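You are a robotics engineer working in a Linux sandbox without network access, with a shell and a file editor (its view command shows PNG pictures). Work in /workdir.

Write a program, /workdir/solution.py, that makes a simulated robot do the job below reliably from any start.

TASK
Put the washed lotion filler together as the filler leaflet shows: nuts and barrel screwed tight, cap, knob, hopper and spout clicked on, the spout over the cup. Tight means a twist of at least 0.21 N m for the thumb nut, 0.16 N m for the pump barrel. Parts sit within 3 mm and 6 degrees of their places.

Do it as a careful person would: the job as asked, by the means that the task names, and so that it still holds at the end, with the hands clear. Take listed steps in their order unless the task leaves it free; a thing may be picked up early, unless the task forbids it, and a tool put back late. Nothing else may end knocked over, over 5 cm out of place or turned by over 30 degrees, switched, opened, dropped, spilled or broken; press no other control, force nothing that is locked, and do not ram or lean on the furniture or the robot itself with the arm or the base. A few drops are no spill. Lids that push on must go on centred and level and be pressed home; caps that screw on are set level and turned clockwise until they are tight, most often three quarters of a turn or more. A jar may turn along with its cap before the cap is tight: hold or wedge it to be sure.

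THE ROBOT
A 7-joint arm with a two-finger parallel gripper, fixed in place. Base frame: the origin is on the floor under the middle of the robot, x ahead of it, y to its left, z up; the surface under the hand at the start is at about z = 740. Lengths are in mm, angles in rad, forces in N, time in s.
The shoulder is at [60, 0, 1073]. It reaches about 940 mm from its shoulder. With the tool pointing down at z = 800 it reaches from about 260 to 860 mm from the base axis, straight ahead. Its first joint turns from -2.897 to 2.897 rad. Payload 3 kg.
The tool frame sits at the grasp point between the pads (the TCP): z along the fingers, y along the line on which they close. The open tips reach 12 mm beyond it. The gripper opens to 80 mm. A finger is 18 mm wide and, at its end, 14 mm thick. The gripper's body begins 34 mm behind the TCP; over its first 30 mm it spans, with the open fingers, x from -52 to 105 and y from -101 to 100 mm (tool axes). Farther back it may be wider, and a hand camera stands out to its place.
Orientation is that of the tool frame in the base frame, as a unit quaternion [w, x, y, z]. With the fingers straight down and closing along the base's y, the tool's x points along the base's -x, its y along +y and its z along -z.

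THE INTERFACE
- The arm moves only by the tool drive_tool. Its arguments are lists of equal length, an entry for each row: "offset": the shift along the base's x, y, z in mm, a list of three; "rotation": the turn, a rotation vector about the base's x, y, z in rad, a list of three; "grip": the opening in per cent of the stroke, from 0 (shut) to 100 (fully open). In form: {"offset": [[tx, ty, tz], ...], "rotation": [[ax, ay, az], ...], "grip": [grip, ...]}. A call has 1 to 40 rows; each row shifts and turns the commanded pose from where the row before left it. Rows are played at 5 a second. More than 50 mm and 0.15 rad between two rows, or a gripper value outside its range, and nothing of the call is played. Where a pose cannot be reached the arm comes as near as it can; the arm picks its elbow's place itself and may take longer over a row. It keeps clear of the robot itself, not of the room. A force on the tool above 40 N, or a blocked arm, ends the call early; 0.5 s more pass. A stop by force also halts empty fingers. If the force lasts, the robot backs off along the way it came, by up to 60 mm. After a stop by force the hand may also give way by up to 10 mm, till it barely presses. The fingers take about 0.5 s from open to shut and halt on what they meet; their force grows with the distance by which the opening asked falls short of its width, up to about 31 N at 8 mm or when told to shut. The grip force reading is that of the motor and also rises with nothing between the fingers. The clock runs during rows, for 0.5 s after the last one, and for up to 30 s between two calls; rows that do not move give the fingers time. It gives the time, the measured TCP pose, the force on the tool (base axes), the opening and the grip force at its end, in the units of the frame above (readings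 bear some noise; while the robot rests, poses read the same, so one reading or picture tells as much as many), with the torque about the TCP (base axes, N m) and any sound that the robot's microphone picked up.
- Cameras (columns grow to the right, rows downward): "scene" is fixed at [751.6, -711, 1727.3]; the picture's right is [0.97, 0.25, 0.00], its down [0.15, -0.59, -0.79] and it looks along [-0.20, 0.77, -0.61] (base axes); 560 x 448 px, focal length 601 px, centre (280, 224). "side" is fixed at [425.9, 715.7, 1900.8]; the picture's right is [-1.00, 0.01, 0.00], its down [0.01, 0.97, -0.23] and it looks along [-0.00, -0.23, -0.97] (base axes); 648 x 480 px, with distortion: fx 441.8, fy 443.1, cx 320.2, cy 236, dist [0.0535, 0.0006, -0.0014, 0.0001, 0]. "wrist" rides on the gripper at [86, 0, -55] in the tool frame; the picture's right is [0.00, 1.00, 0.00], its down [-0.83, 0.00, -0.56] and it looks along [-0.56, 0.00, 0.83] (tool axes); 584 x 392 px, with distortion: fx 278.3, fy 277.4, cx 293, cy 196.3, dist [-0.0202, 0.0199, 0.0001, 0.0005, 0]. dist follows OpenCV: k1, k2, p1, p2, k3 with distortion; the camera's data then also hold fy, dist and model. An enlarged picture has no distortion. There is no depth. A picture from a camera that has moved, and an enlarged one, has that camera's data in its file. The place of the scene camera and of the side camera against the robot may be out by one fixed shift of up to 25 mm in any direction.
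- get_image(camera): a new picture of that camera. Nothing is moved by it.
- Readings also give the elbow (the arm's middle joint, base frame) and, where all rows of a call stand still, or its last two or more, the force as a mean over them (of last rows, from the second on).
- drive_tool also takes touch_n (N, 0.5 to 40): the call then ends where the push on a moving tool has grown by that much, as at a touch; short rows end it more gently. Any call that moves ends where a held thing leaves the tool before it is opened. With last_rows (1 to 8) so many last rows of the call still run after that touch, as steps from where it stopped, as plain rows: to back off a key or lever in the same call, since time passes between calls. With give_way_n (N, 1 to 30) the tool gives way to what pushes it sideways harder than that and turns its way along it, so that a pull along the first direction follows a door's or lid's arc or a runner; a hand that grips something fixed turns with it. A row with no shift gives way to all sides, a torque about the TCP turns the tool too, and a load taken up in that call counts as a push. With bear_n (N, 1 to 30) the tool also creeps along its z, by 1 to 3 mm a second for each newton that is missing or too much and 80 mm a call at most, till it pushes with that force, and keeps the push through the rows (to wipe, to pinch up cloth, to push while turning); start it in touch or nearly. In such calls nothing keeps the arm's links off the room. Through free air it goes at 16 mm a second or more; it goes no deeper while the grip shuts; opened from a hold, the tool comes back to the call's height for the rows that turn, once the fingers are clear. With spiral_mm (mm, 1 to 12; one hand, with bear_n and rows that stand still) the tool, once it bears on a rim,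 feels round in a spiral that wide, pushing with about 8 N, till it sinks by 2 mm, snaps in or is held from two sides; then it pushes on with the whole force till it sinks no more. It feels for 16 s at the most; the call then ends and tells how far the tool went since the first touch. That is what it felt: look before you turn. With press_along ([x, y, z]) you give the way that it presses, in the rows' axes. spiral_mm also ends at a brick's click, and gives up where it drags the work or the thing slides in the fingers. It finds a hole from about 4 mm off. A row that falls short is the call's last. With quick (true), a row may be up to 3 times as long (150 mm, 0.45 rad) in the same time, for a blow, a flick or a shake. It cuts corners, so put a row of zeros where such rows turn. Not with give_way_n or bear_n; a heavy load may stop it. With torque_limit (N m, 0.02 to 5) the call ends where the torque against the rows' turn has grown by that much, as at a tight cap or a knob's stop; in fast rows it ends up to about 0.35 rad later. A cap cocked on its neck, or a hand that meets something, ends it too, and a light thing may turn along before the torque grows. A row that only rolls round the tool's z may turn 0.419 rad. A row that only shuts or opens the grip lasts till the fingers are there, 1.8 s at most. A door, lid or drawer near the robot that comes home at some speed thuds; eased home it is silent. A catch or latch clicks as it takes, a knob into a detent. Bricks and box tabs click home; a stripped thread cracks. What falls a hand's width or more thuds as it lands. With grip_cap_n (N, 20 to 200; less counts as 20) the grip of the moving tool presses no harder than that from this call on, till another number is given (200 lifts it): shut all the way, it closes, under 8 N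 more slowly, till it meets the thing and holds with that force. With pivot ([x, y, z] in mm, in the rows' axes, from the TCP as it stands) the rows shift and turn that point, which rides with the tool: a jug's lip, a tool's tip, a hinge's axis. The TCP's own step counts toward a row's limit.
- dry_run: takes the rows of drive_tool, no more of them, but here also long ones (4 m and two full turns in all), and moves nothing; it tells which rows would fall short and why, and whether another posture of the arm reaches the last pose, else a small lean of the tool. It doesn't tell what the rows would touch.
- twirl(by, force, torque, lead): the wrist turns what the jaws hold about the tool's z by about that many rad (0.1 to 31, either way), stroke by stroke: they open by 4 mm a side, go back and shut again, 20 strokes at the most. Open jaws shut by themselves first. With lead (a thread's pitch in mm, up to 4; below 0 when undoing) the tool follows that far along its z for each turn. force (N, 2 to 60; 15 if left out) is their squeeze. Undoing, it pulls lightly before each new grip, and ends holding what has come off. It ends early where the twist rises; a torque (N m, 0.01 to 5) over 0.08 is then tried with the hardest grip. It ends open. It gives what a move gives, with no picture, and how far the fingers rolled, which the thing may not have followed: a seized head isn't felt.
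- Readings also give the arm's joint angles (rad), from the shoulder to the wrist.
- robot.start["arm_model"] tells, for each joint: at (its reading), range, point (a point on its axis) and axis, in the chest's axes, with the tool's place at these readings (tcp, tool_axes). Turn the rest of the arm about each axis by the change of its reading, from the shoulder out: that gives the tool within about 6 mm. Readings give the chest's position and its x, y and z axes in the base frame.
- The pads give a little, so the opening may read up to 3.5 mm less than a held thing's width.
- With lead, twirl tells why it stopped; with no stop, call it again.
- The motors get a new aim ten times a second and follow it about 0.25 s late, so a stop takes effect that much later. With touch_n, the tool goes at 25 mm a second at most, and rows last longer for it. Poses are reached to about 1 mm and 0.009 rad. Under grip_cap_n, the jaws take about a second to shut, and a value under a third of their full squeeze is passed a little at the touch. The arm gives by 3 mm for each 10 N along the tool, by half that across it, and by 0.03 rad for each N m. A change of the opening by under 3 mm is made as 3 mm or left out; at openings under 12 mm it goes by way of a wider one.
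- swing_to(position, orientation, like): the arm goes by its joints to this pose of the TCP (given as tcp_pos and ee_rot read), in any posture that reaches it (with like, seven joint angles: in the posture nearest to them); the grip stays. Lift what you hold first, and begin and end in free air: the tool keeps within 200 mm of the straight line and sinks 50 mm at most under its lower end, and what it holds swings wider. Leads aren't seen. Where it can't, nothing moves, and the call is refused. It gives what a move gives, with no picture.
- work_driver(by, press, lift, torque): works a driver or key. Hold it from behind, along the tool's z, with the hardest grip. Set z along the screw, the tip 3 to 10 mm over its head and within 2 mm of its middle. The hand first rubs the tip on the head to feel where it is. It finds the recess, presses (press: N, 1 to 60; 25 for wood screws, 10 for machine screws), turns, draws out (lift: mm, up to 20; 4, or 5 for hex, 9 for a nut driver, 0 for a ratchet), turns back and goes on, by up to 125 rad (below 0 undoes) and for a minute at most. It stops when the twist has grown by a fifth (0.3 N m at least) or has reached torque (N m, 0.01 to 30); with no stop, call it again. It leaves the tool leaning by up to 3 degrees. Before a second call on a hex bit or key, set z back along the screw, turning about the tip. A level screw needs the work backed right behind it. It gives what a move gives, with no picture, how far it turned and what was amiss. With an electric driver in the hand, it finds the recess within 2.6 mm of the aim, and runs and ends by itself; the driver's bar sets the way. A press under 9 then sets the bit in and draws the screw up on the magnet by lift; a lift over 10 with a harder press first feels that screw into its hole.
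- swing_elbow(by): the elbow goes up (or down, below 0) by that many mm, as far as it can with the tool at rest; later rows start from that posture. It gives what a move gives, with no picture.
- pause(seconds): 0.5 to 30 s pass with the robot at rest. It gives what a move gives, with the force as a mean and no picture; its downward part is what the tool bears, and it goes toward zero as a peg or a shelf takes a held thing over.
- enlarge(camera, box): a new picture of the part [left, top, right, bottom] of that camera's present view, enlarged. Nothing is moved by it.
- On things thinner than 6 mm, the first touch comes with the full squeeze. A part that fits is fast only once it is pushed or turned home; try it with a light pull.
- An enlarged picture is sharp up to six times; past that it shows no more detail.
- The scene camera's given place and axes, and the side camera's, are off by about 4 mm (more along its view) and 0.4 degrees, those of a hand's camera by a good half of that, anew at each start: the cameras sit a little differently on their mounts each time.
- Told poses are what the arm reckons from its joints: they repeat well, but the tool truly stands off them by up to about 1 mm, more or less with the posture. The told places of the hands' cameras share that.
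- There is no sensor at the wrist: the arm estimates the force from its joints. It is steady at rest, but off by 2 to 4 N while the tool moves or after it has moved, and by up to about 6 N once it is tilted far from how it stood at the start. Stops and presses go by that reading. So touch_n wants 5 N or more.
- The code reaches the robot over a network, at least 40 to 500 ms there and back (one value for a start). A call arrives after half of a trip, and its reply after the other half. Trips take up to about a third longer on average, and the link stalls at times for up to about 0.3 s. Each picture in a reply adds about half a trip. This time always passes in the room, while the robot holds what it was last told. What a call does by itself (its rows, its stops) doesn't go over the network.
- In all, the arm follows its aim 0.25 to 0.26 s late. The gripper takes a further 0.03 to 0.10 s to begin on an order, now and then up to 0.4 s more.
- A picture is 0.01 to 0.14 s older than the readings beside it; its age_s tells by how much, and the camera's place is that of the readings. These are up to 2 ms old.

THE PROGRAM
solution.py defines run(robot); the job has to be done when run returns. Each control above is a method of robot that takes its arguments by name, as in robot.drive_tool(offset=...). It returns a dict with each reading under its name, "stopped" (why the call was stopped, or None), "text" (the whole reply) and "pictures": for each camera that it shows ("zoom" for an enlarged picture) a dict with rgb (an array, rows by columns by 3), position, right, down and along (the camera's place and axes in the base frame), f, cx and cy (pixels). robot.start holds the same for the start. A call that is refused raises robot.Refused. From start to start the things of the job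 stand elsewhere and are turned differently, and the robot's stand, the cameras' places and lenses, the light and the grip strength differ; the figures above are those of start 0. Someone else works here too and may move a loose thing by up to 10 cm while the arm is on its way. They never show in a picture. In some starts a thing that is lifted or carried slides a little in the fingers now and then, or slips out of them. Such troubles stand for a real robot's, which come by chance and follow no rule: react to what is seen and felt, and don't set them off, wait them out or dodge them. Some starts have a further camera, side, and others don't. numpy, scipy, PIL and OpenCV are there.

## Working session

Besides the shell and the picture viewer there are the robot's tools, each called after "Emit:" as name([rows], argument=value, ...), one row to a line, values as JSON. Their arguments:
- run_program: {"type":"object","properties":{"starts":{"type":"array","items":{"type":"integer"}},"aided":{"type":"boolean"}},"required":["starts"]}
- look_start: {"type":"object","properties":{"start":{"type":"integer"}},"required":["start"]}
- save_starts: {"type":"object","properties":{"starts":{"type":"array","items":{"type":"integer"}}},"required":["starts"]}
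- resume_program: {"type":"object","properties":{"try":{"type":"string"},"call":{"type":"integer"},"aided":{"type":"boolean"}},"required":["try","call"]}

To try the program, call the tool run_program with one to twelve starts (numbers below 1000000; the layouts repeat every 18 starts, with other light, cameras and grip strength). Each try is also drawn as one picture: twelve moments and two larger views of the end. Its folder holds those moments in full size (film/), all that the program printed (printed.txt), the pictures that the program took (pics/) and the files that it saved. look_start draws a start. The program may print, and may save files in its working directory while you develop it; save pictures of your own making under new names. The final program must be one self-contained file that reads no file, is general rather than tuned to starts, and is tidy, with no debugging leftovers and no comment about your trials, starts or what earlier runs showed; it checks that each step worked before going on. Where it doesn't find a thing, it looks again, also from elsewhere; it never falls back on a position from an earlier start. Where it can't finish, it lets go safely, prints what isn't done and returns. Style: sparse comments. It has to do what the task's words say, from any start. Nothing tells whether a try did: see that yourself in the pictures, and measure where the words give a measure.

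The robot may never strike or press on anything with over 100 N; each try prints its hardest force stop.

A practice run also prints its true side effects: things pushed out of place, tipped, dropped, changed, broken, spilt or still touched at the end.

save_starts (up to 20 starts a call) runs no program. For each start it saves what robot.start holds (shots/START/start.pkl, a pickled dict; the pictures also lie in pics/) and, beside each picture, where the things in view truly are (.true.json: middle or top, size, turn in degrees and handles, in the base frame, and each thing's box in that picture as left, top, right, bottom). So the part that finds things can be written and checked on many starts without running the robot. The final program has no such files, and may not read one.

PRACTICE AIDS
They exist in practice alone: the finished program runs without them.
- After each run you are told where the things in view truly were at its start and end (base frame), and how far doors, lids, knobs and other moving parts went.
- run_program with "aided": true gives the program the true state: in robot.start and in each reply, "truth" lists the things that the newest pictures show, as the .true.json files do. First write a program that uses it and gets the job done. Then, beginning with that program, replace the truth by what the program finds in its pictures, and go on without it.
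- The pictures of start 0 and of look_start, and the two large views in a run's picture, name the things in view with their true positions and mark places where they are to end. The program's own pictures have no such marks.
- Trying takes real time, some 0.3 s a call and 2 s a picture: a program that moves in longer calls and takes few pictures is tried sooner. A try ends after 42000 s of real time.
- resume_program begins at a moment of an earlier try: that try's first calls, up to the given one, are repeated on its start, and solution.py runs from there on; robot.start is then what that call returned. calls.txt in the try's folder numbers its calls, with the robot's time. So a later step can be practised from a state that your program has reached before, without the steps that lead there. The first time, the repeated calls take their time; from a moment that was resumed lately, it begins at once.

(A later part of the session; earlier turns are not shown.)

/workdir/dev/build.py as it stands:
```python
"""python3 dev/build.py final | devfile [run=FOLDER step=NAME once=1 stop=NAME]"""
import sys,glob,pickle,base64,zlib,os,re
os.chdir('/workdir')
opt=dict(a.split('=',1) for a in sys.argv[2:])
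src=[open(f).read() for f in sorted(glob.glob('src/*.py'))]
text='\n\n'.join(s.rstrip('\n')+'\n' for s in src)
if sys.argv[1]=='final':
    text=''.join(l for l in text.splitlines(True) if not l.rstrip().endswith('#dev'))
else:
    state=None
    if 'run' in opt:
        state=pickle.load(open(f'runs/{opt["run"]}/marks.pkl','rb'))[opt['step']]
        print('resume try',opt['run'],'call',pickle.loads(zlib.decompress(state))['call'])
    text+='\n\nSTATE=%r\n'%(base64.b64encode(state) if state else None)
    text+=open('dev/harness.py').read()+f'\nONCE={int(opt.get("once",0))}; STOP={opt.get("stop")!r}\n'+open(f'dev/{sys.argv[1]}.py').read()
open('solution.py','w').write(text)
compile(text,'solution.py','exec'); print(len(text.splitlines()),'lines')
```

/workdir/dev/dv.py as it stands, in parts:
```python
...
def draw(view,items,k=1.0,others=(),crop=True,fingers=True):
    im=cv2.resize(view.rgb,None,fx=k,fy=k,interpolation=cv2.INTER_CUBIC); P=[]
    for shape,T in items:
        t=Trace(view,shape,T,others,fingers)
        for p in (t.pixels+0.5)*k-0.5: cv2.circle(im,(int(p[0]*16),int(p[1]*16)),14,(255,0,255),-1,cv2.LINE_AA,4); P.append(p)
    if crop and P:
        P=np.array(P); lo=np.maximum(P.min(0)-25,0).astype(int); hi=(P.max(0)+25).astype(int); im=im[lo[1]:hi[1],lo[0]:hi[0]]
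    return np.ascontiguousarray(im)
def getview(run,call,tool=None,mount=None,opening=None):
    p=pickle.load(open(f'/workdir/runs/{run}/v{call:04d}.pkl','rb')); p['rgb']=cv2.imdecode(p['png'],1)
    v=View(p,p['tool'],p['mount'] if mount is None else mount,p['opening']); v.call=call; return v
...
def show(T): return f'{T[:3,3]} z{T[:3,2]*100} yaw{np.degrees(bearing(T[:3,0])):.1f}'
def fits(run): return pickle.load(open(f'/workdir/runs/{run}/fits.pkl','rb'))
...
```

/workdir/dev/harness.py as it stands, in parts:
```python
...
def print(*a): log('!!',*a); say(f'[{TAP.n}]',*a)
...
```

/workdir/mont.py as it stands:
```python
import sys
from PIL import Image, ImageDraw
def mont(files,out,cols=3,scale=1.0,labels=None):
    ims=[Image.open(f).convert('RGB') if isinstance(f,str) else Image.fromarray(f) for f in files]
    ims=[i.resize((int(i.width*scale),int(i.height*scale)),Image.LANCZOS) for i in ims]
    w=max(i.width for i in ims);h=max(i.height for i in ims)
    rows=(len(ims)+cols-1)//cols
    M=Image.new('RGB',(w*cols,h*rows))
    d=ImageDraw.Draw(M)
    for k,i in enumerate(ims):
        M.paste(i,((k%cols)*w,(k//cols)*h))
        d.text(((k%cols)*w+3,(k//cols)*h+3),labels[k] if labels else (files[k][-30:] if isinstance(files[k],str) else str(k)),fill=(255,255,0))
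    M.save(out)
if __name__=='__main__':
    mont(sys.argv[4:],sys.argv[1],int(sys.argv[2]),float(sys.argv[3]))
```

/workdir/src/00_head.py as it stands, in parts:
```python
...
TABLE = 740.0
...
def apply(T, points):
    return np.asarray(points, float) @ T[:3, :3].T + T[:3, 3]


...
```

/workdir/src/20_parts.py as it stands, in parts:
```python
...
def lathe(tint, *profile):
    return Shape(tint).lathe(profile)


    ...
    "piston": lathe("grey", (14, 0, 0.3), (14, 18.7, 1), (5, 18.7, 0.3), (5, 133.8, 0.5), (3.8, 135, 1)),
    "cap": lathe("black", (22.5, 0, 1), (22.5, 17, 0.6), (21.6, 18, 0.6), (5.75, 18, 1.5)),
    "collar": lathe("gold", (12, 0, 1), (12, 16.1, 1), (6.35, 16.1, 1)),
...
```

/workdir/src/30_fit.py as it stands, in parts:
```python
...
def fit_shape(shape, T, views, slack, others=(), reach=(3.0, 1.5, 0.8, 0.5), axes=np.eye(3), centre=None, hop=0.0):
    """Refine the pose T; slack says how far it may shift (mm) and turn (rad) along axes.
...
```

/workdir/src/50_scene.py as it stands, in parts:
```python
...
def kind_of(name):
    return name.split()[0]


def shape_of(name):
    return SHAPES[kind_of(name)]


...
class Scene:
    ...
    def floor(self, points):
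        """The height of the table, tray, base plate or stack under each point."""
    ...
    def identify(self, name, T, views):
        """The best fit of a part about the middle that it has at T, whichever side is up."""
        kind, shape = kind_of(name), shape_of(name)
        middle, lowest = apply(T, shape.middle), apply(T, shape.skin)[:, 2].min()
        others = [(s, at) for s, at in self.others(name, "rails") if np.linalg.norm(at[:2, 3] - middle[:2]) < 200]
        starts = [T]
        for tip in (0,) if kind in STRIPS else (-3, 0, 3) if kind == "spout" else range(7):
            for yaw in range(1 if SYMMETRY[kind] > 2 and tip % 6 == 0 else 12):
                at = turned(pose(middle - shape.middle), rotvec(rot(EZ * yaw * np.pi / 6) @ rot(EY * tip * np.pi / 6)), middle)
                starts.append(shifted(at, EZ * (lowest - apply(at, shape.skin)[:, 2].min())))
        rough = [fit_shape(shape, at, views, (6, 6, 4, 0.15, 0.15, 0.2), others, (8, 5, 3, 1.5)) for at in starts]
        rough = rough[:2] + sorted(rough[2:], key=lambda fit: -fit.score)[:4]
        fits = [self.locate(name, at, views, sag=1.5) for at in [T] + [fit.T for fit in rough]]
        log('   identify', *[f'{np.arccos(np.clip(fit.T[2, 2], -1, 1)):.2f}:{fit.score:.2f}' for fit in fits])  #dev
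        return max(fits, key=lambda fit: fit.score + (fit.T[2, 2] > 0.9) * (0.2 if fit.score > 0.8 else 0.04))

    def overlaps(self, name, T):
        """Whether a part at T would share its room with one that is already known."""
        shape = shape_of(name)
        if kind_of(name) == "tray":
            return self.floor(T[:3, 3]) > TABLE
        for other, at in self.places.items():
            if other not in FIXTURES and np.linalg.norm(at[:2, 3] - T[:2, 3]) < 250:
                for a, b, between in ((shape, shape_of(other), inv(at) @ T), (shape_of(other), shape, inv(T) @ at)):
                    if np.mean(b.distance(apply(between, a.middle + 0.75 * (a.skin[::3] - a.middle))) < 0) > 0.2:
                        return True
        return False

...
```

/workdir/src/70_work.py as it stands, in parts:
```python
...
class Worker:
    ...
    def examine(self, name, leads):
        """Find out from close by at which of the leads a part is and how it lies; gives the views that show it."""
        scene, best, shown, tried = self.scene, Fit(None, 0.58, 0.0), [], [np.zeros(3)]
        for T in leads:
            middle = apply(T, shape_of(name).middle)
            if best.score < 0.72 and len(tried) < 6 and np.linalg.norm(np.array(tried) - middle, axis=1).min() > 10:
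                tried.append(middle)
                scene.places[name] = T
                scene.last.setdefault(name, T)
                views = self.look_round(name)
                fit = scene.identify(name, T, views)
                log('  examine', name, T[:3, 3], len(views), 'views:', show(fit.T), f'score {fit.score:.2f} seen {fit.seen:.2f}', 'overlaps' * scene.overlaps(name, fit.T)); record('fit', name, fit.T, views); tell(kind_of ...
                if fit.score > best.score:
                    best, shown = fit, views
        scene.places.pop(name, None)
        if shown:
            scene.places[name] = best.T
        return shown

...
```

```bash
cd /workdir && W=210 python3 dev/brief.py 040_ ; grep -h "identify\|examine" runs/040_start112/log.txt runs/040_start116/log.txt | cut -c1-220
```

```text
##### 040_start112 layout 4
 33 block: plan block merit 0.14 seat [0., 0., 28.], 0.0, [12.0, 12.0], [0.14]
 139 gasket: drive_tool {stopped in row 7: the held thing left the tool; the commanded pose is now the measured one
 139 gasket: !! gasket: the gasket slipped out of the fingers
 167 gasket: survey: stray ['gasket'] missing [] gasket [110.72 617.81 752.86] z[0. 0. 100.] yaw-45.0
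 202 gasket: confirm gasket [-0.58 0.39 5.56] [-0.05 -2.86 0.06] score 0.89 seen 0.63
 202 gasket: confirm gasket [-0.58 0.39 5.56] [-0.05 -2.86 0.06] score 0.89 seen 0.63
 202 gasket: !! gasket: the gasket does not sit in its place
 230 gasket: survey: stray [] missing []
 263 gasket: sink gap 2.13 off [0.29 -0.06] [-4.1 -3.4 3.8]
 268 gasket: confirm gasket [-0.32 0.35 5.22] [0.06 -2.76 0.03] score 0.86 seen 0.62
 268 gasket: confirm gasket [-0.32 0.35 5.22] [0.06 -2.76 0.03] score 0.86 seen 0.62
 268 gasket: !! gasket: the gasket does not sit in its place
 295 gasket: survey: stray [] missing []
 328 gasket: sink gap 4.55 off [0.11 0.68] [-1.9 -2.8 -0.6]
 376 nut 1: !! DROP nut 1 at [309. 628. 851.] opening 0.0
 376 nut 1: !! nut 1: the nut 1 slipped out of the fingers
 404 nut 1: doubtful nut 1 0.75 [309.04 598.12 757. ] z[0. -0. -100.] yaw108.2 | 0.68 [309.47 597.43 740.01] z[0. 0. 100.] yaw51.6 | 0.62 [312.24 594.6 754.51] z[-70.99 70.43 -0. ] yaw45.2 |
 404 nut 1: survey: stray ['nut 1'] missing [] nut 1 [309.04 598.12 757. ] z[0. -0. -100.] yaw108.2
 614 barrel: plan barrel merit 0.10 via None [57.4 612.52 763.93]  yaw-90.0 [-5.77, 0. , 60.35], 1.85, [12.0, 12.0], [0.36, 0.32]
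 728 cap: HEARD  thud
 729 cap: !! DROP cap at [387. 499. 974.] opening 0.0
 729 cap: !! cap: the cap slipped out of the fingers
 755 cap: survey: stray ['cap'] missing [] cap [439.28 363.96 750.96] z[0. 0. 100.] yaw-88.8
 769 cap: plan cap merit 0.03 via None [86.53 618.65 772.94]  yaw-150.0 [-2.83, 0. , 0.71], 2.65, [12.0, 12.0], [0.1]
 825 cap: sink gap 35.18 off [0.26 -0.02] [1.5 -2.7 0.4]
 830 cap: confirm cap [0.97 -0.21 2.54] [0.06 0.19 0. ] score 0.96 seen 0.81
 830 cap: confirm cap [0.97 -0.21 2.54] [0.06 0.19 0. ] score 0.96 seen 0.81
 863 collar: HEARD  thud, thud, thud
 864 collar: !! DROP collar at [412. 492. 976.] opening 0.0
 864 collar: !! collar: the collar slipped out of the fingers
 891 collar: doubtful collar 0.67 [590.43 618.6 751.86] z[78.81 61.55 0. ] yaw128.0 | 0.67 [560.79 581.44 757.39] z[-33.17 0.35 -94.34] yaw-79.0 | 0.64 [572.05 599. 739.99] z[0. 0. 100.] yaw-28.3 |
 891 collar: survey: stray ['collar'] missing [] collar [590.43 618.6 751.86] z[78.81 61.55 0. ] yaw128.0
 928 collar: plan collar merit 0.00 seat None
 928 collar: !! collar: there is no hold on the collar
 954 collar: survey: stray [] missing []
 967 collar: plan collar merit 0.00 seat None
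 967 collar: !! collar: there is no hold on the collar
 993 collar: survey: stray [] missing []
 1007 collar: plan collar merit 0.00 seat None
 1007 collar: !! collar: there is no hold on the collar
 1034 collar: survey: stray [] missing []
 1048 collar: plan collar merit 0.00 seat None
 1048 collar: !! collar: there is no hold on the collar
 1074 collar: survey: stray [] missing []
 1087 collar: plan collar merit 0.00 seat None
 1087 collar: !! collar: there is no hold on the collar
 1113 collar: survey: stray [] missing []
 1151 collar: plan collar merit 0.00 seat None
 1151 collar: !! collar: there is no hold on the collar
 1151 collar: !! Stopped: gave up on the collar. Not done: collar, knob, cup, spout, hopper, lid.
    nut 1:38rad nut 2:39rad barrel:12rad cap:20 | end 1153 calls 2591 s, cpu 210
##### 040_start116 layout 8
 83 valve 1: !! DROP valve 1 at [265. 439. 813.] opening 0.0
 84 valve 1: !! valve 1: the valve 1 slipped out of the fingers
 110 valve 1: doubtful valve 1 0.60 [267.23 438.22 778.52] z[0.5 1.02 99.99] yaw-142.2 | 0.52 [350.05 446.96 763.72] z[93.29 -25.19 -25.74] yaw164.9 | 0.38 [264.45 446.55 808.07] z[0.2 -0.41 -100. ] yaw30.1 |
 110 valve 1: survey: stray ['valve 1'] missing [] valve 1 [267.23 438.22 778.52] z[0.5 1.02 99.99] yaw-142.2
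 213 nut 1: sight nut 1 [70.82 639.3 745.15] z[0. 0. 100.] yaw91.6 moved [-0.01 0. -0. ] score 0.45 seen 1.00
 213 nut 1: !! nut 1: the nut 1 is not where it was
 241 nut 1: survey: stray ['nut 1'] missing [] nut 1 [113.01 604.79 745.03] z[0. 0. 100.] yaw6.1
 331 nut 1: confirm nut 1 [-0.2 2.28 -0.38] [-0.13 0.05 0. ] score 0.77 seen 0.83
 429 barrel: !! DROP barrel at [284. 487. 876.] opening 37.5
 464 piston: in hand piston [-0.61 0.03 12.52] [-0.25 2.48 0. ] score 0.78 seen 0.90
 474 piston: sink gap 4.81 off [0.17 0.42] [0.2 -0.1 2.9]
 476 piston: sink gap 5.02 off [1.04 1.4 ] [0.2 -1.5 2.1]
 478 piston: sink gap 2.52 off [1.86 0.36] [0. 1.3 2.3]
 488 piston: in hand piston [2.38 0.05 0.96] [-1.66 -2.04 0.03] score 0.88 seen 0.91
 517 cap: !! DROP cap at [285. 487. 961.] opening 0.0
 519 cap: !! cap: the cap slipped out of the fingers
 547 cap: doubtful cap 0.56 [362.96 419.58 774.56] z[-89.18 42.6 -15.22] yaw-42.4 | 0.53 [572.51 465.21 764.6 ] z[69.05 69.17 21.17] yaw28.2 | 0.50 [574.08 291.85 745. ] z[0. 0. 100.] yaw5.8 |
 547 cap: survey: stray ['cap'] missing [] cap [362.96 419.58 774.56] z[-89.18 42.6 -15.22] yaw-42.4
 604 cap: confirm cap [0.25 0.51 2.83] [-0.08 -0.02 0. ] score 0.67 seen 0.64
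 604 cap: confirm cap [0.07 -0.01 2.56] [-0.01 -0.03 0. ] score 0.66 seen 0.72
 637 collar: HEARD  thud
 638 collar: !! DROP collar at [443. 322. 958.] opening 0.0
 638 collar: !! collar: the collar slipped out of the fingers
 665 collar: survey: stray ['collar'] missing [] collar [490.47 269.11 744.97] z[0. 0. 100.] yaw-50.0
 760 spout: plan spout merit 0.04 via None [525.24 225.03 757.03]  yaw90.0 [-6.86, -18.61, 62.1 ], 1.57, [12.0, 12.0], [0.27, 0.19, 0.1]
 773 spout: in hand spout [-1.35 -0.73 -1.96] [-0.58 10.6 -1.77] score 0.85 seen 0.62
 787 spout: plan spout merit 0.04 via None [512.91 203.88 757.03]  yaw120.0 [-5.97, 0.6 , 19. ], 1.57, [12.0, 12.0], [0.89, 0.19, 0.1]
 808 spout: plan spout merit 0.04 via cover [309.22 536.21 795.97]  yaw-144.4 [-5.82, 0.58, 24.46], 0.82, [12.0, 12.0], [0.12, 0.1]
 836 spout: plan spout merit 0.08 seat [0. , -49.4 , 59.16], 0.2, [12.0, 12.0], [0.08]
 838 spout: sight spout [309.01 536.45 795. ] z[-0.9 5.52 99.84] yaw-145.5 moved [1.8 0.59 0.07] score 0.65 seen 1.00
 840 spout: sight spout [309.16 536.45 794.37] z[-1.63 7.11 99.73] yaw-145.0 moved [0.15 -0. -0.63] score 0.64 seen 1.00
 882 spout: confirm spout [-0.92 0.68 -0.23] [-0.39 0.14 -4.4 ] score 0.93 seen 0.85
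 882 spout: confirm spout [-0.75 0.31 -0.11] [-0.34 0.11 -3.71] score 0.93 seen 0.85
    nut 1:46rad nut 2:38rad barrel:12rad cap:13 knob:11 spout:15 hopper:15 lid:12(no) | end 956 calls 2365 s, cpu 146
[174 286s]    identify 0.00:0.93 0.00:0.93 0.00:0.23 0.00:0.30 0.00:0.30 0.00:0.29 0.00:0.29
[174 286s]   examine gasket [110.72 617.81 752.86] 3 views: [112.01 617.38 753.49] z[  0.   0. 100.] yaw-45.1 score 0.93 seen 0.98 overlaps
[236 388s]    identify 0.07:0.89 0.07:0.89 0.14:0.30 0.07:0.89 0.07:0.89 0.14:0.30 0.06:0.29
[236 388s]   examine gasket [412.26 491.72 786.04] 3 views: [413.25 491.22 787.5 ] z[-2.62  6.55 99.75] yaw126.9 score 0.89 seen 0.77 overlaps
[301 490s]    identify 0.07:0.87 0.07:0.87 0.16:0.30 0.07:0.87 0.07:0.87 0.16:0.30 0.10:0.29
[301 490s]   examine gasket [412.87 491.24 785.52] 3 views: [413.82 490.86 787.53] z[-2.75  6.67 99.74] yaw126.8 score 0.87 seen 0.77 overlaps
[415 683s]    identify 2.79:0.56 2.88:0.58 0.00:0.37 1.01:0.85 1.01:0.85 1.01:0.85 1.01:0.85
[415 683s]   examine nut 1 [309.04 598.12 757.  ] 3 views: [304.54 603.13 749.88] z[ 56.55 -62.84  53.42] yaw-62.0 score 0.85 seen 1.00 overlaps
[766 1775s]    identify 0.00:0.55 0.00:0.55 0.00:0.55 3.14:0.77 3.14:0.77 3.14:0.76 3.14:0.77
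[766 1775s]   examine cap [439.28 363.96 750.96] 3 views: [440.65 362.86 769.22] z[   0.    0. -100.] yaw-179.9 score 0.77 seen 1.00 overlaps
[797 1851s]    identify 1.57:0.84 1.57:0.84 0.42:0.28 1.57:0.84 1.57:0.84 1.57:0.84 1.57:0.68
[797 1851s]   examine cap [ 86.04 618.9  767.22] 3 views: [ 84.62 618.24 767.82] z[88.22 47.08  0.  ] yaw118.1 score 0.84 seen 1.00 overlaps
[902 2043s]    identify 1.57:0.59 1.57:0.58 0.30:0.59 1.57:0.57 2.50:0.59 1.17:0.62 1.70:0.66
[902 2043s]   examine collar [590.43 618.6  751.86] 3 views: [596.45 628.19 750.75] z[ 65.87 -74.18 -12.57] yaw101.6 score 0.66 seen 1.00 overlaps
[914 2073s]    identify 0.01:0.18 0.78:0.29 0.76:0.30 2.80:0.40 2.09:0.30 0.96:0.32 1.02:0.35
[914 2073s]   examine collar [411.12 490.76 893.15] 3 views: [410.27 495.23 906.52] z[-13.18  31.24 -94.08] yaw-177.2 score 0.40 seen 0.65 overlaps
[926 2110s]    identify 3.14:0.62 2.89:0.64 0.00:0.57 1.05:0.73 2.10:0.72 2.38:0.68 3.14:0.65
[926 2110s]   examine collar [560.79 581.44 757.39] 3 views: [553.32 577.16 752.82] z[68.59 52.74 50.13] yaw30.3 score 0.73 seen 1.00 overlaps
[965 2192s]    identify 1.57:0.64 1.57:0.64 0.28:0.63 2.29:0.65 1.04:0.72 2.10:0.70 1.57:0.68
[965 2192s]   examine collar [552.57 576.34 751.85] 3 views: [554.79 577.98 749.65] z[68.38 52.31 50.87] yaw27.5 score 0.72 seen 1.00 overlaps
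[1004 2272s]    identify 1.57:0.64 1.16:0.70 0.00:0.57 1.05:0.74 1.06:0.72 2.09:0.71 1.57:0.63
[1004 2272s]   examine collar [552.97 576.59 751.85] 3 views: [554.39 577.4  751.48] z[69.11 52.57 49.61] yaw29.0 score 0.74 seen 1.00 overlaps
[1045 2354s]    identify 1.57:0.68 1.57:0.65 0.00:0.62 1.06:0.73 1.06:0.70 1.57:0.63 1.47:0.69
[1045 2354s]   examine collar [551.96 577.61 751.84] 3 views: [554.18 577.61 751.3 ] z[69.18 52.88 49.17] yaw56.8 score 0.73 seen 1.00 overlaps
[1085 2438s]    identify 1.17:0.72 1.77:0.70 0.30:0.63 1.57:0.68 1.69:0.71 1.07:0.74 2.09:0.70
[1085 2438s]   examine collar [552.06 577.41 751.85] 3 views: [553.42 576.99 753.74] z[69.94 52.64 48.35] yaw2.7 score 0.74 seen 1.00 overlaps
[1124 2518s]    identify 1.57:0.66 1.36:0.69 0.00:0.56 1.06:0.70 1.57:0.65 2.96:0.67 3.14:0.63
[1124 2518s]   examine collar [551.62 577.72 751.85] 3 views: [554.63 577.57 751.17] z[69.85 52.62 48.51] yaw28.9 score 0.70 seen 1.00 overlaps
[1136 2550s]    identify 0.02:0.19 0.79:0.30 0.64:0.29 2.13:0.35 2.12:0.36 1.09:0.35 2.05:0.33
[1136 2550s]   examine collar [411.12 490.76 893.15] 3 views: [403.93 494.27 915.14] z[ 85.37  -5.42 -51.79] yaw160.2 score 0.36 seen 0.80 overlaps
[1148 2580s]    identify 0.00:0.00 0.00:0.00 0.00:0.00 0.52:0.00 0.52:0.00 0.52:0.00 0.52:0.00
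[1148 2580s]   examine collar [411.24 490.98 793.5 ] 3 views: [411.24 490.98 793.5 ] z[  0.  -0. 100.] yaw66.7 score 0.00 seen 0.00 overlaps
[117 222s]    identify 0.03:0.38 0.22:0.40 0.21:0.40 0.31:0.42 0.25:0.39 0.24:0.40 0.31:0.41
[117 222s]   examine valve 1 [267.23 438.22 778.52] 3 views: [261.61 438.32 770.28] z[30.08 -7.16 95.1 ] yaw-28.0 score 0.42 seen 0.54 overlaps
[125 239s]    identify 0.02:0.74 0.03:0.77 0.03:0.77 0.12:0.65 1.83:0.14 1.83:0.31 1.57:0.25
[125 239s]   examine valve 1 [265.95 437.07 762.55] 3 views: [263.82 437.52 763.14] z[ 2.72  1.16 99.96] yaw-0.0 score 0.77 seen 0.37 overlaps
[249 470s]    identify 0.00:0.76 0.00:0.76 0.00:0.76 0.00:0.76 0.00:0.76 0.00:0.76 0.00:0.76
[249 470s]   examine nut 1 [113.01 604.79 745.03] 3 views: [110.93 605.75 745.11] z[  0.   0. 100.] yaw6.1 score 0.76 seen 1.00 overlaps
[558 1570s]    identify 1.57:0.24 1.57:0.19 0.00:0.23 0.00:0.22 0.00:0.21 3.14:0.20 1.57:0.21
[558 1570s]   examine cap [362.96 419.58 774.56] 3 views: [359.39 423.04 752.32] z[ -0.   0. 100.] yaw-0.4 score 0.23 seen 1.00 overlaps
[570 1600s]    identify 0.01:0.67 0.01:0.66 0.01:0.66 0.01:0.67 0.01:0.67 0.01:0.67 0.01:0.67
[570 1600s]   examine cap [286.51 486.14 874.69] 3 views: [286.26 486.73 877.59] z[ -0.74  -0.38 100.  ] yaw121.1 score 0.67 seen 0.64 overlaps
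[582 1634s]    identify 1.57:0.18 1.57:0.19 0.00:0.20 3.14:0.33 3.14:0.32 3.14:0.33 3.14:0.34
[582 1634s]   examine cap [572.51 465.21 764.6 ] 3 views: [577.36 466.03 762.85] z[  -0.    0. -100.] yaw55.4 score 0.34 seen 0.65 overlaps
[592 1658s]    identify 0.19:0.21 0.00:0.16 0.00:0.15 3.14:0.13 0.00:0.18 0.00:0.16 0.00:0.15
[592 1658s]   examine cap [574.08 291.85 745.  ] 3 views: [577.91 295.12 748.56] z[-17.73  -6.8   98.18] yaw5.5 score 0.21 seen 1.00 overlaps
[604 1691s]    identify 0.03:0.15 0.50:0.32 0.47:0.31 1.94:0.57 1.21:0.57 2.09:0.53 1.07:0.51
[604 1691s]   examine cap [286.01 487.99 793.5 ] 3 views: [287.69 496.3  814.14] z[  9.78 -93.01  35.4 ] yaw-85.9 score 0.57 seen 0.19 overlaps
[672 1821s]    identify 0.00:0.75 0.00:0.75 0.00:0.74 3.14:0.75 3.14:0.75 3.14:0.75 3.14:0.75
[672 1821s]   examine collar [490.47 269.11 744.97] 3 views: [489.74 270.38 745.11] z[  0.   0. 100.] yaw-50.0 score 0.75 seen 0.98 overlaps
```

```bash
cd /workdir && export OMP_NUM_THREADS=1
cat > /tmp/t2.py <<'EOF'
exec(open('/workdir/dev/dv.py').read())
F=fits('040_start112'); sel=[f for f in F if f[1] in('collar','cap','nut 1') and len(f[3])==3][:6]
ims=[];lab=[]
for f in [s for s in sel if s[3][-1][0] in(415,766,902,926)]:
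    for v in f[3][:2]:
        V=getview('040_start112',*v); ims.append(draw(V,[(shape_of(f[1]),f[2])],1.0,crop=False)); lab.append(f'{v[0]} {f[1]}')
mont(ims,'/tmp/f.png',4,0.6,lab)
EOF
python3 /tmp/t2.py
```

```text
(no output)
```

View /tmp/f.png

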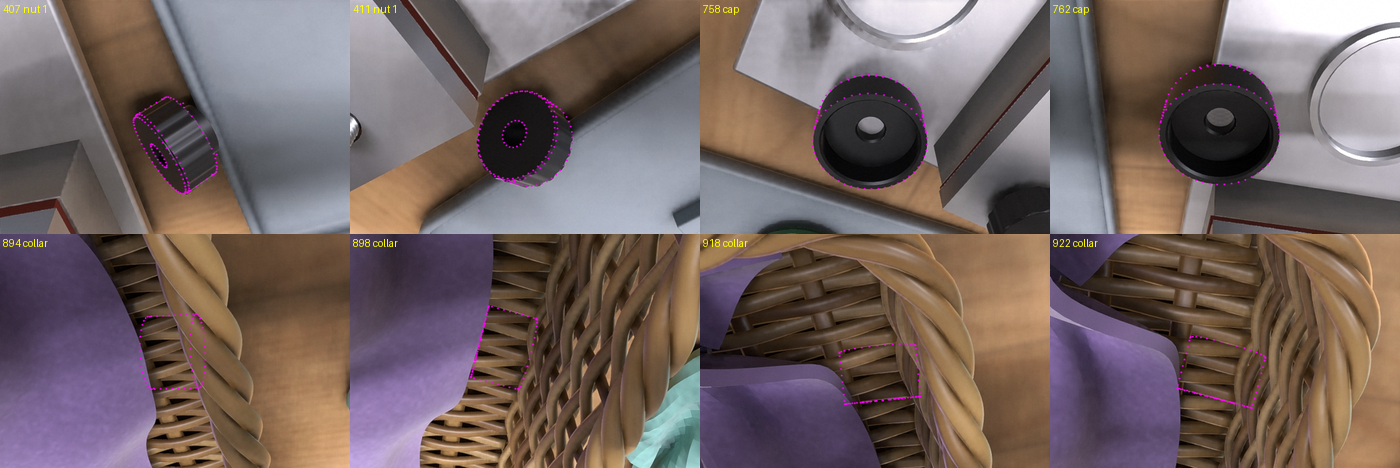

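```bash
cd /workdir && awk -F'[][ ]' '$2>=834 && $2<=884' runs/040_start116/log.txt | cut -c1-230; grep -h "confirm spout" runs/03[6-8]*/log.txt | cut -c1-120
```

```text
[835 2142s] travel [ 301.13  472.14 1080.  ] tops [ 911. 1080.] miss [1.13 0.2 ] astray 16
[836 2144s] plan spout merit 0.08 seat (array([  0.  , -49.4 ,  59.16]), 0.2, [12.0, 12.0], [0.08])
[837 2148s] travel [269.3  588.24 927.42] tops [1070.  927.] miss [0.63 0.8 ] astray 14
[838 2148s]   sight spout [309.01 536.45 795.  ] z[-0.9   5.52 99.84] yaw-145.5 moved [1.8  0.59 0.07] score 0.65 seen 1.00
[840 2152s]   sight spout [309.16 536.45 794.37] z[-1.63  7.11 99.73] yaw-145.0 moved [ 0.15 -0.   -0.63] score 0.64 seen 1.00
[841 2154s]   trim [-0.23  0.13 -0.06] [-0.67  4.08 -1.07]
[843 2158s]   gripped spout 7.8 34.9 off [-0.36 -0.02 -0.24] [-1.96  0.43  0.96]
[845 2160s]   in hand spout [ 0.01 -0.04  0.28] [ 0.94 -1.    0.05] score 0.91 seen 0.88
[848 2176s] travel [388.78 529.08 888.12] tops [1045. 1045.] miss [1.23 0.54] astray 18
[851 2179s] travel [398.76 615.87 918.12] tops [909. 918.] miss [1.3  0.54] astray 18
[852 2179s]   target cover [36. 13. 20.] [ 46. 100.  50.] moved [1.59 0.83 0.07] yaw 65.61 score 0.82 seen 0.24
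[855 2186s] travel [354.79 516.58 888.19] tops [948. 948.] miss [1.62 0.34] astray 16
[856 2186s]   in hand spout [-0.09 -0.03  0.06] [0.16 0.38 0.13] score 0.92 seen 0.88
[857 2188s]   trim [-0.93 -0.55  0.  ] [0.17 0.98 0.  ]
[858 2190s]   trim [-1.03 -0.05  0.  ] [-1.45 -0.96  0.  ]
[859 2192s]   trim [-0.53 -0.25  0.  ] [-2.19 -0.54  0.  ]
[861 2195s]   sink gap -0.48 off [0.69 0.28] [ 2. -2.  4.]
[865 2201s]   confirm spout [0.05 0.35 1.07] [ 4.15 -0.    0.75] score 0.89 seen 1.00
[865 2201s]    truth spout [342.0, 523.0, 826.0] [788.0, 864.0] yaw 66.0 tilt 5 
[867 2209s] travel [282.21 585.07 875.9 ] tops [924. 905.] miss [1.1  0.29] astray 13
[869 2214s]   trim [ 0.31 -0.13  0.  ] [-1.9  -0.39  0.  ]
[870 2217s]    > drive_tool {'touch_n': 6} | ft_force: [-0.9, -1.2, 0.2] opening: 11.7 stopped in row 7: the force on the tool changed by as much as was asked; the commanded pose now lies on the row's line, as far along as the too
[870 2217s]   tips touch 2.1 [ 0.42 -0.73 -0.54]
[878 2228s]    > drive_tool {} | ft_force: [-1.2, -0.9, 15.3] mean force: [-1.09, -0.92, 15.31] opening: 11.7 heard: snap
[878 2228s]   pressed 1.3 [-0.21  0.25 15.18] snap
[882 2233s]   confirm spout [-0.92  0.68 -0.23] [-0.39  0.14 -4.4 ] score 0.93 seen 0.85
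[882 2233s]    truth spout [339.0, 521.0, 827.0] [793.0, 861.0] yaw 61.0 tilt 0 
[882 2233s]   base 0.48 -> 0.74 [-0.6   1.05 -0.04] -0.64
[882 2233s]   confirm spout [-0.75  0.31 -0.11] [-0.34  0.11 -3.71] score 0.93 seen 0.85
[882 2233s]    truth spout [339.0, 521.0, 827.0] [793.0, 861.0] yaw 61.0 tilt 0 
[882 2233s] == mark hopper cpu 142
[882 2233s] plan hopper merit 0.79 seat (array([  0.  ,   0.  , 103.55]), 0.2, [12.0, 12.0], [0.79])
[884 2239s] travel [589.16 438.88 922.06] tops [906. 922.] miss [0.7  0.33] astray 3
[750 1764s]   confirm spout [ 0.25  0.01 -0.33] [ 0.02 -0.02 -0.11] score 0.96 seen 0.87
[680 1709s]   confirm spout [ 0.12 -0.03  0.68] [0.15 0.31 0.25] score 0.95 seen 0.96
[714 1663s]   confirm spout [-0.04  0.12  0.18] [-0.07  0.17 -0.02] score 0.95 seen 0.87
[720 1766s]   confirm spout [-0.1  -0.57  0.3 ] [ 2.66  0.49 -1.32] score 0.95 seen 1.00
[738 1802s]   confirm spout [ 1.48 -0.36 -0.8 ] [-0.07  0.45 -5.29] score 0.92 seen 0.86
[738 1802s]   confirm spout [ 0.82  0.64 -1.24] [-0.43  0.44 -4.57] score 0.92 seen 0.86
[797 1899s]   confirm spout [ 0.22 -0.38  0.71] [ 2.34 -0.27 -0.15] score 0.96 seen 0.91
[813 1932s]   confirm spout [ 1.56 -0.48  0.09] [-0.15  0.37  0.24] score 0.91 seen 0.85
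[1016 2352s]   confirm spout [-0.02 -0.19 -0.02] [-0.13  0.01  0.98] score 0.86 seen 0.82
[738 1753s]   confirm spout [-0.04 -0.06 -0.55] [-0.07 -0.01  0.01] score 0.96 seen 0.87
[664 1554s]   confirm spout [-0.5  -0.2   0.01] [-0.04  0.35  0.1 ] score 0.92 seen 0.85
[770 1999s]   confirm spout [ 0.02 -0.12  0.26] [-0.04 -0.1   0.96] score 0.85 seen 0.86
[670 1676s]   confirm spout [-0.08 -0.18  0.47] [-0.05  0.34  0.04] score 0.92 seen 0.85
[757 1718s]   confirm spout [-0.05 -0.63  0.39] [ 2.74  0.32 -0.56] score 0.94 seen 1.00
[772 1749s]   confirm spout [-0.34  0.22 -0.48] [-0.13 -0.18 -1.56] score 0.92 seen 0.85
```

```bash
cd /workdir && python3 - <<'EOF'
def sub(f,a,b):
    s=open(f).read(); assert s.count(a)==1,(f,a,s.count(a)); open(f,'w').write(s.replace(a,b))
f='src/50_scene.py'
sub(f,'''        """Whether a part at T would share its room with one that is already known."""
        shape = shape_of(name)
        if kind_of(name) == "tray":
            return self.floor(T[:3, 3]) > TABLE
''','''        """Whether a part at T would share its room with something that is already known."""
        shape = shape_of(name)
        if kind_of(name) == "tray":
            return self.floor(T[:3, 3]) > TABLE
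        if np.any(np.linalg.norm(self.fence - apply(T, shape.middle), axis=1) < 27):
            return True
''')
sub(f,'''        return max(fits, key=lambda fit: fit.score + (fit.T[2, 2] > 0.9) * (0.2 if fit.score > 0.8 else 0.04))
''','''        for fit in fits:
            fit.score *= min(0.6 + fit.seen, 1)
        return max(fits, key=lambda fit: fit.score + (fit.T[2, 2] > 0.9) * (0.2 if fit.score > 0.8 else 0.04))
''')
sub('src/70_work.py',""", 'overlaps' * scene.overlaps(name, fit.T)); record""","""); record""")
sub('src/20_parts.py','''"cap": lathe("black", (22.5, 0, 1),''','''"cap": lathe("black", (19.5, 0, 0.7), (22.5, 0, 1),''')
EOF
cat > /tmp/t2.py <<'EOF'
exec(open('/workdir/dev/dv.py').read())
F=fits('040_start112'); f=[f for f in F if f[1]=='cap' and f[3][-1][0]==766][0]
V=[getview('040_start112',*v) for v in f[3]]
for r in (18.5,19,19.3,19.6,20,20.4):
    s=lathe("black",(r,0,0.7),(22.5, 0, 1), (22.5, 17, 0.6), (21.6, 18, 0.6), (5.75, 18, 1.5))
    ft=fit_shape(s,f[2],V,(2,2,1,0.02,0.02,0.05)); print(r,ft.score,show(ft.T))
EOF
OMP_NUM_THREADS=1 python3 /tmp/t2.py
```

```text
18.5 0.6912450028384581 [440.66 362.8  769.36] z[  -0.36   -0.03 -100.  ] yaw-179.9
19 0.7233447273297308 [440.66 362.87 769.12] z[  -0.32   -0.19 -100.  ] yaw-179.9
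19.3 0.7215160002119829 [440.6  362.81 769.21] z[  -0.37   -0.16 -100.  ] yaw-179.9
19.6 0.7305676831457116 [440.43 362.51 769.45] z[  -0.22    0.71 -100.  ] yaw-179.9
20 0.79163938394169 [440.56 362.78 769.36] z[   0.09    0.03 -100.  ] yaw-179.9
20.4 0.7813100595069403 [440.69 362.8  769.27] z[  -0.77   -0.17 -100.  ] yaw-179.9
```

```bash
cd /workdir && sed -i 's/(19.5, 0, 0.7), (22.5, 0, 1)/(20.1, 0, 0.7), (22.5, 0, 1)/' src/20_parts.py && sed -i "s/^SALT='a'.*/SALT='b'; SHARE={'*':0.3}/" dev/drop.py && python3 dev/build.py drop
```

```text
2210 lines
```

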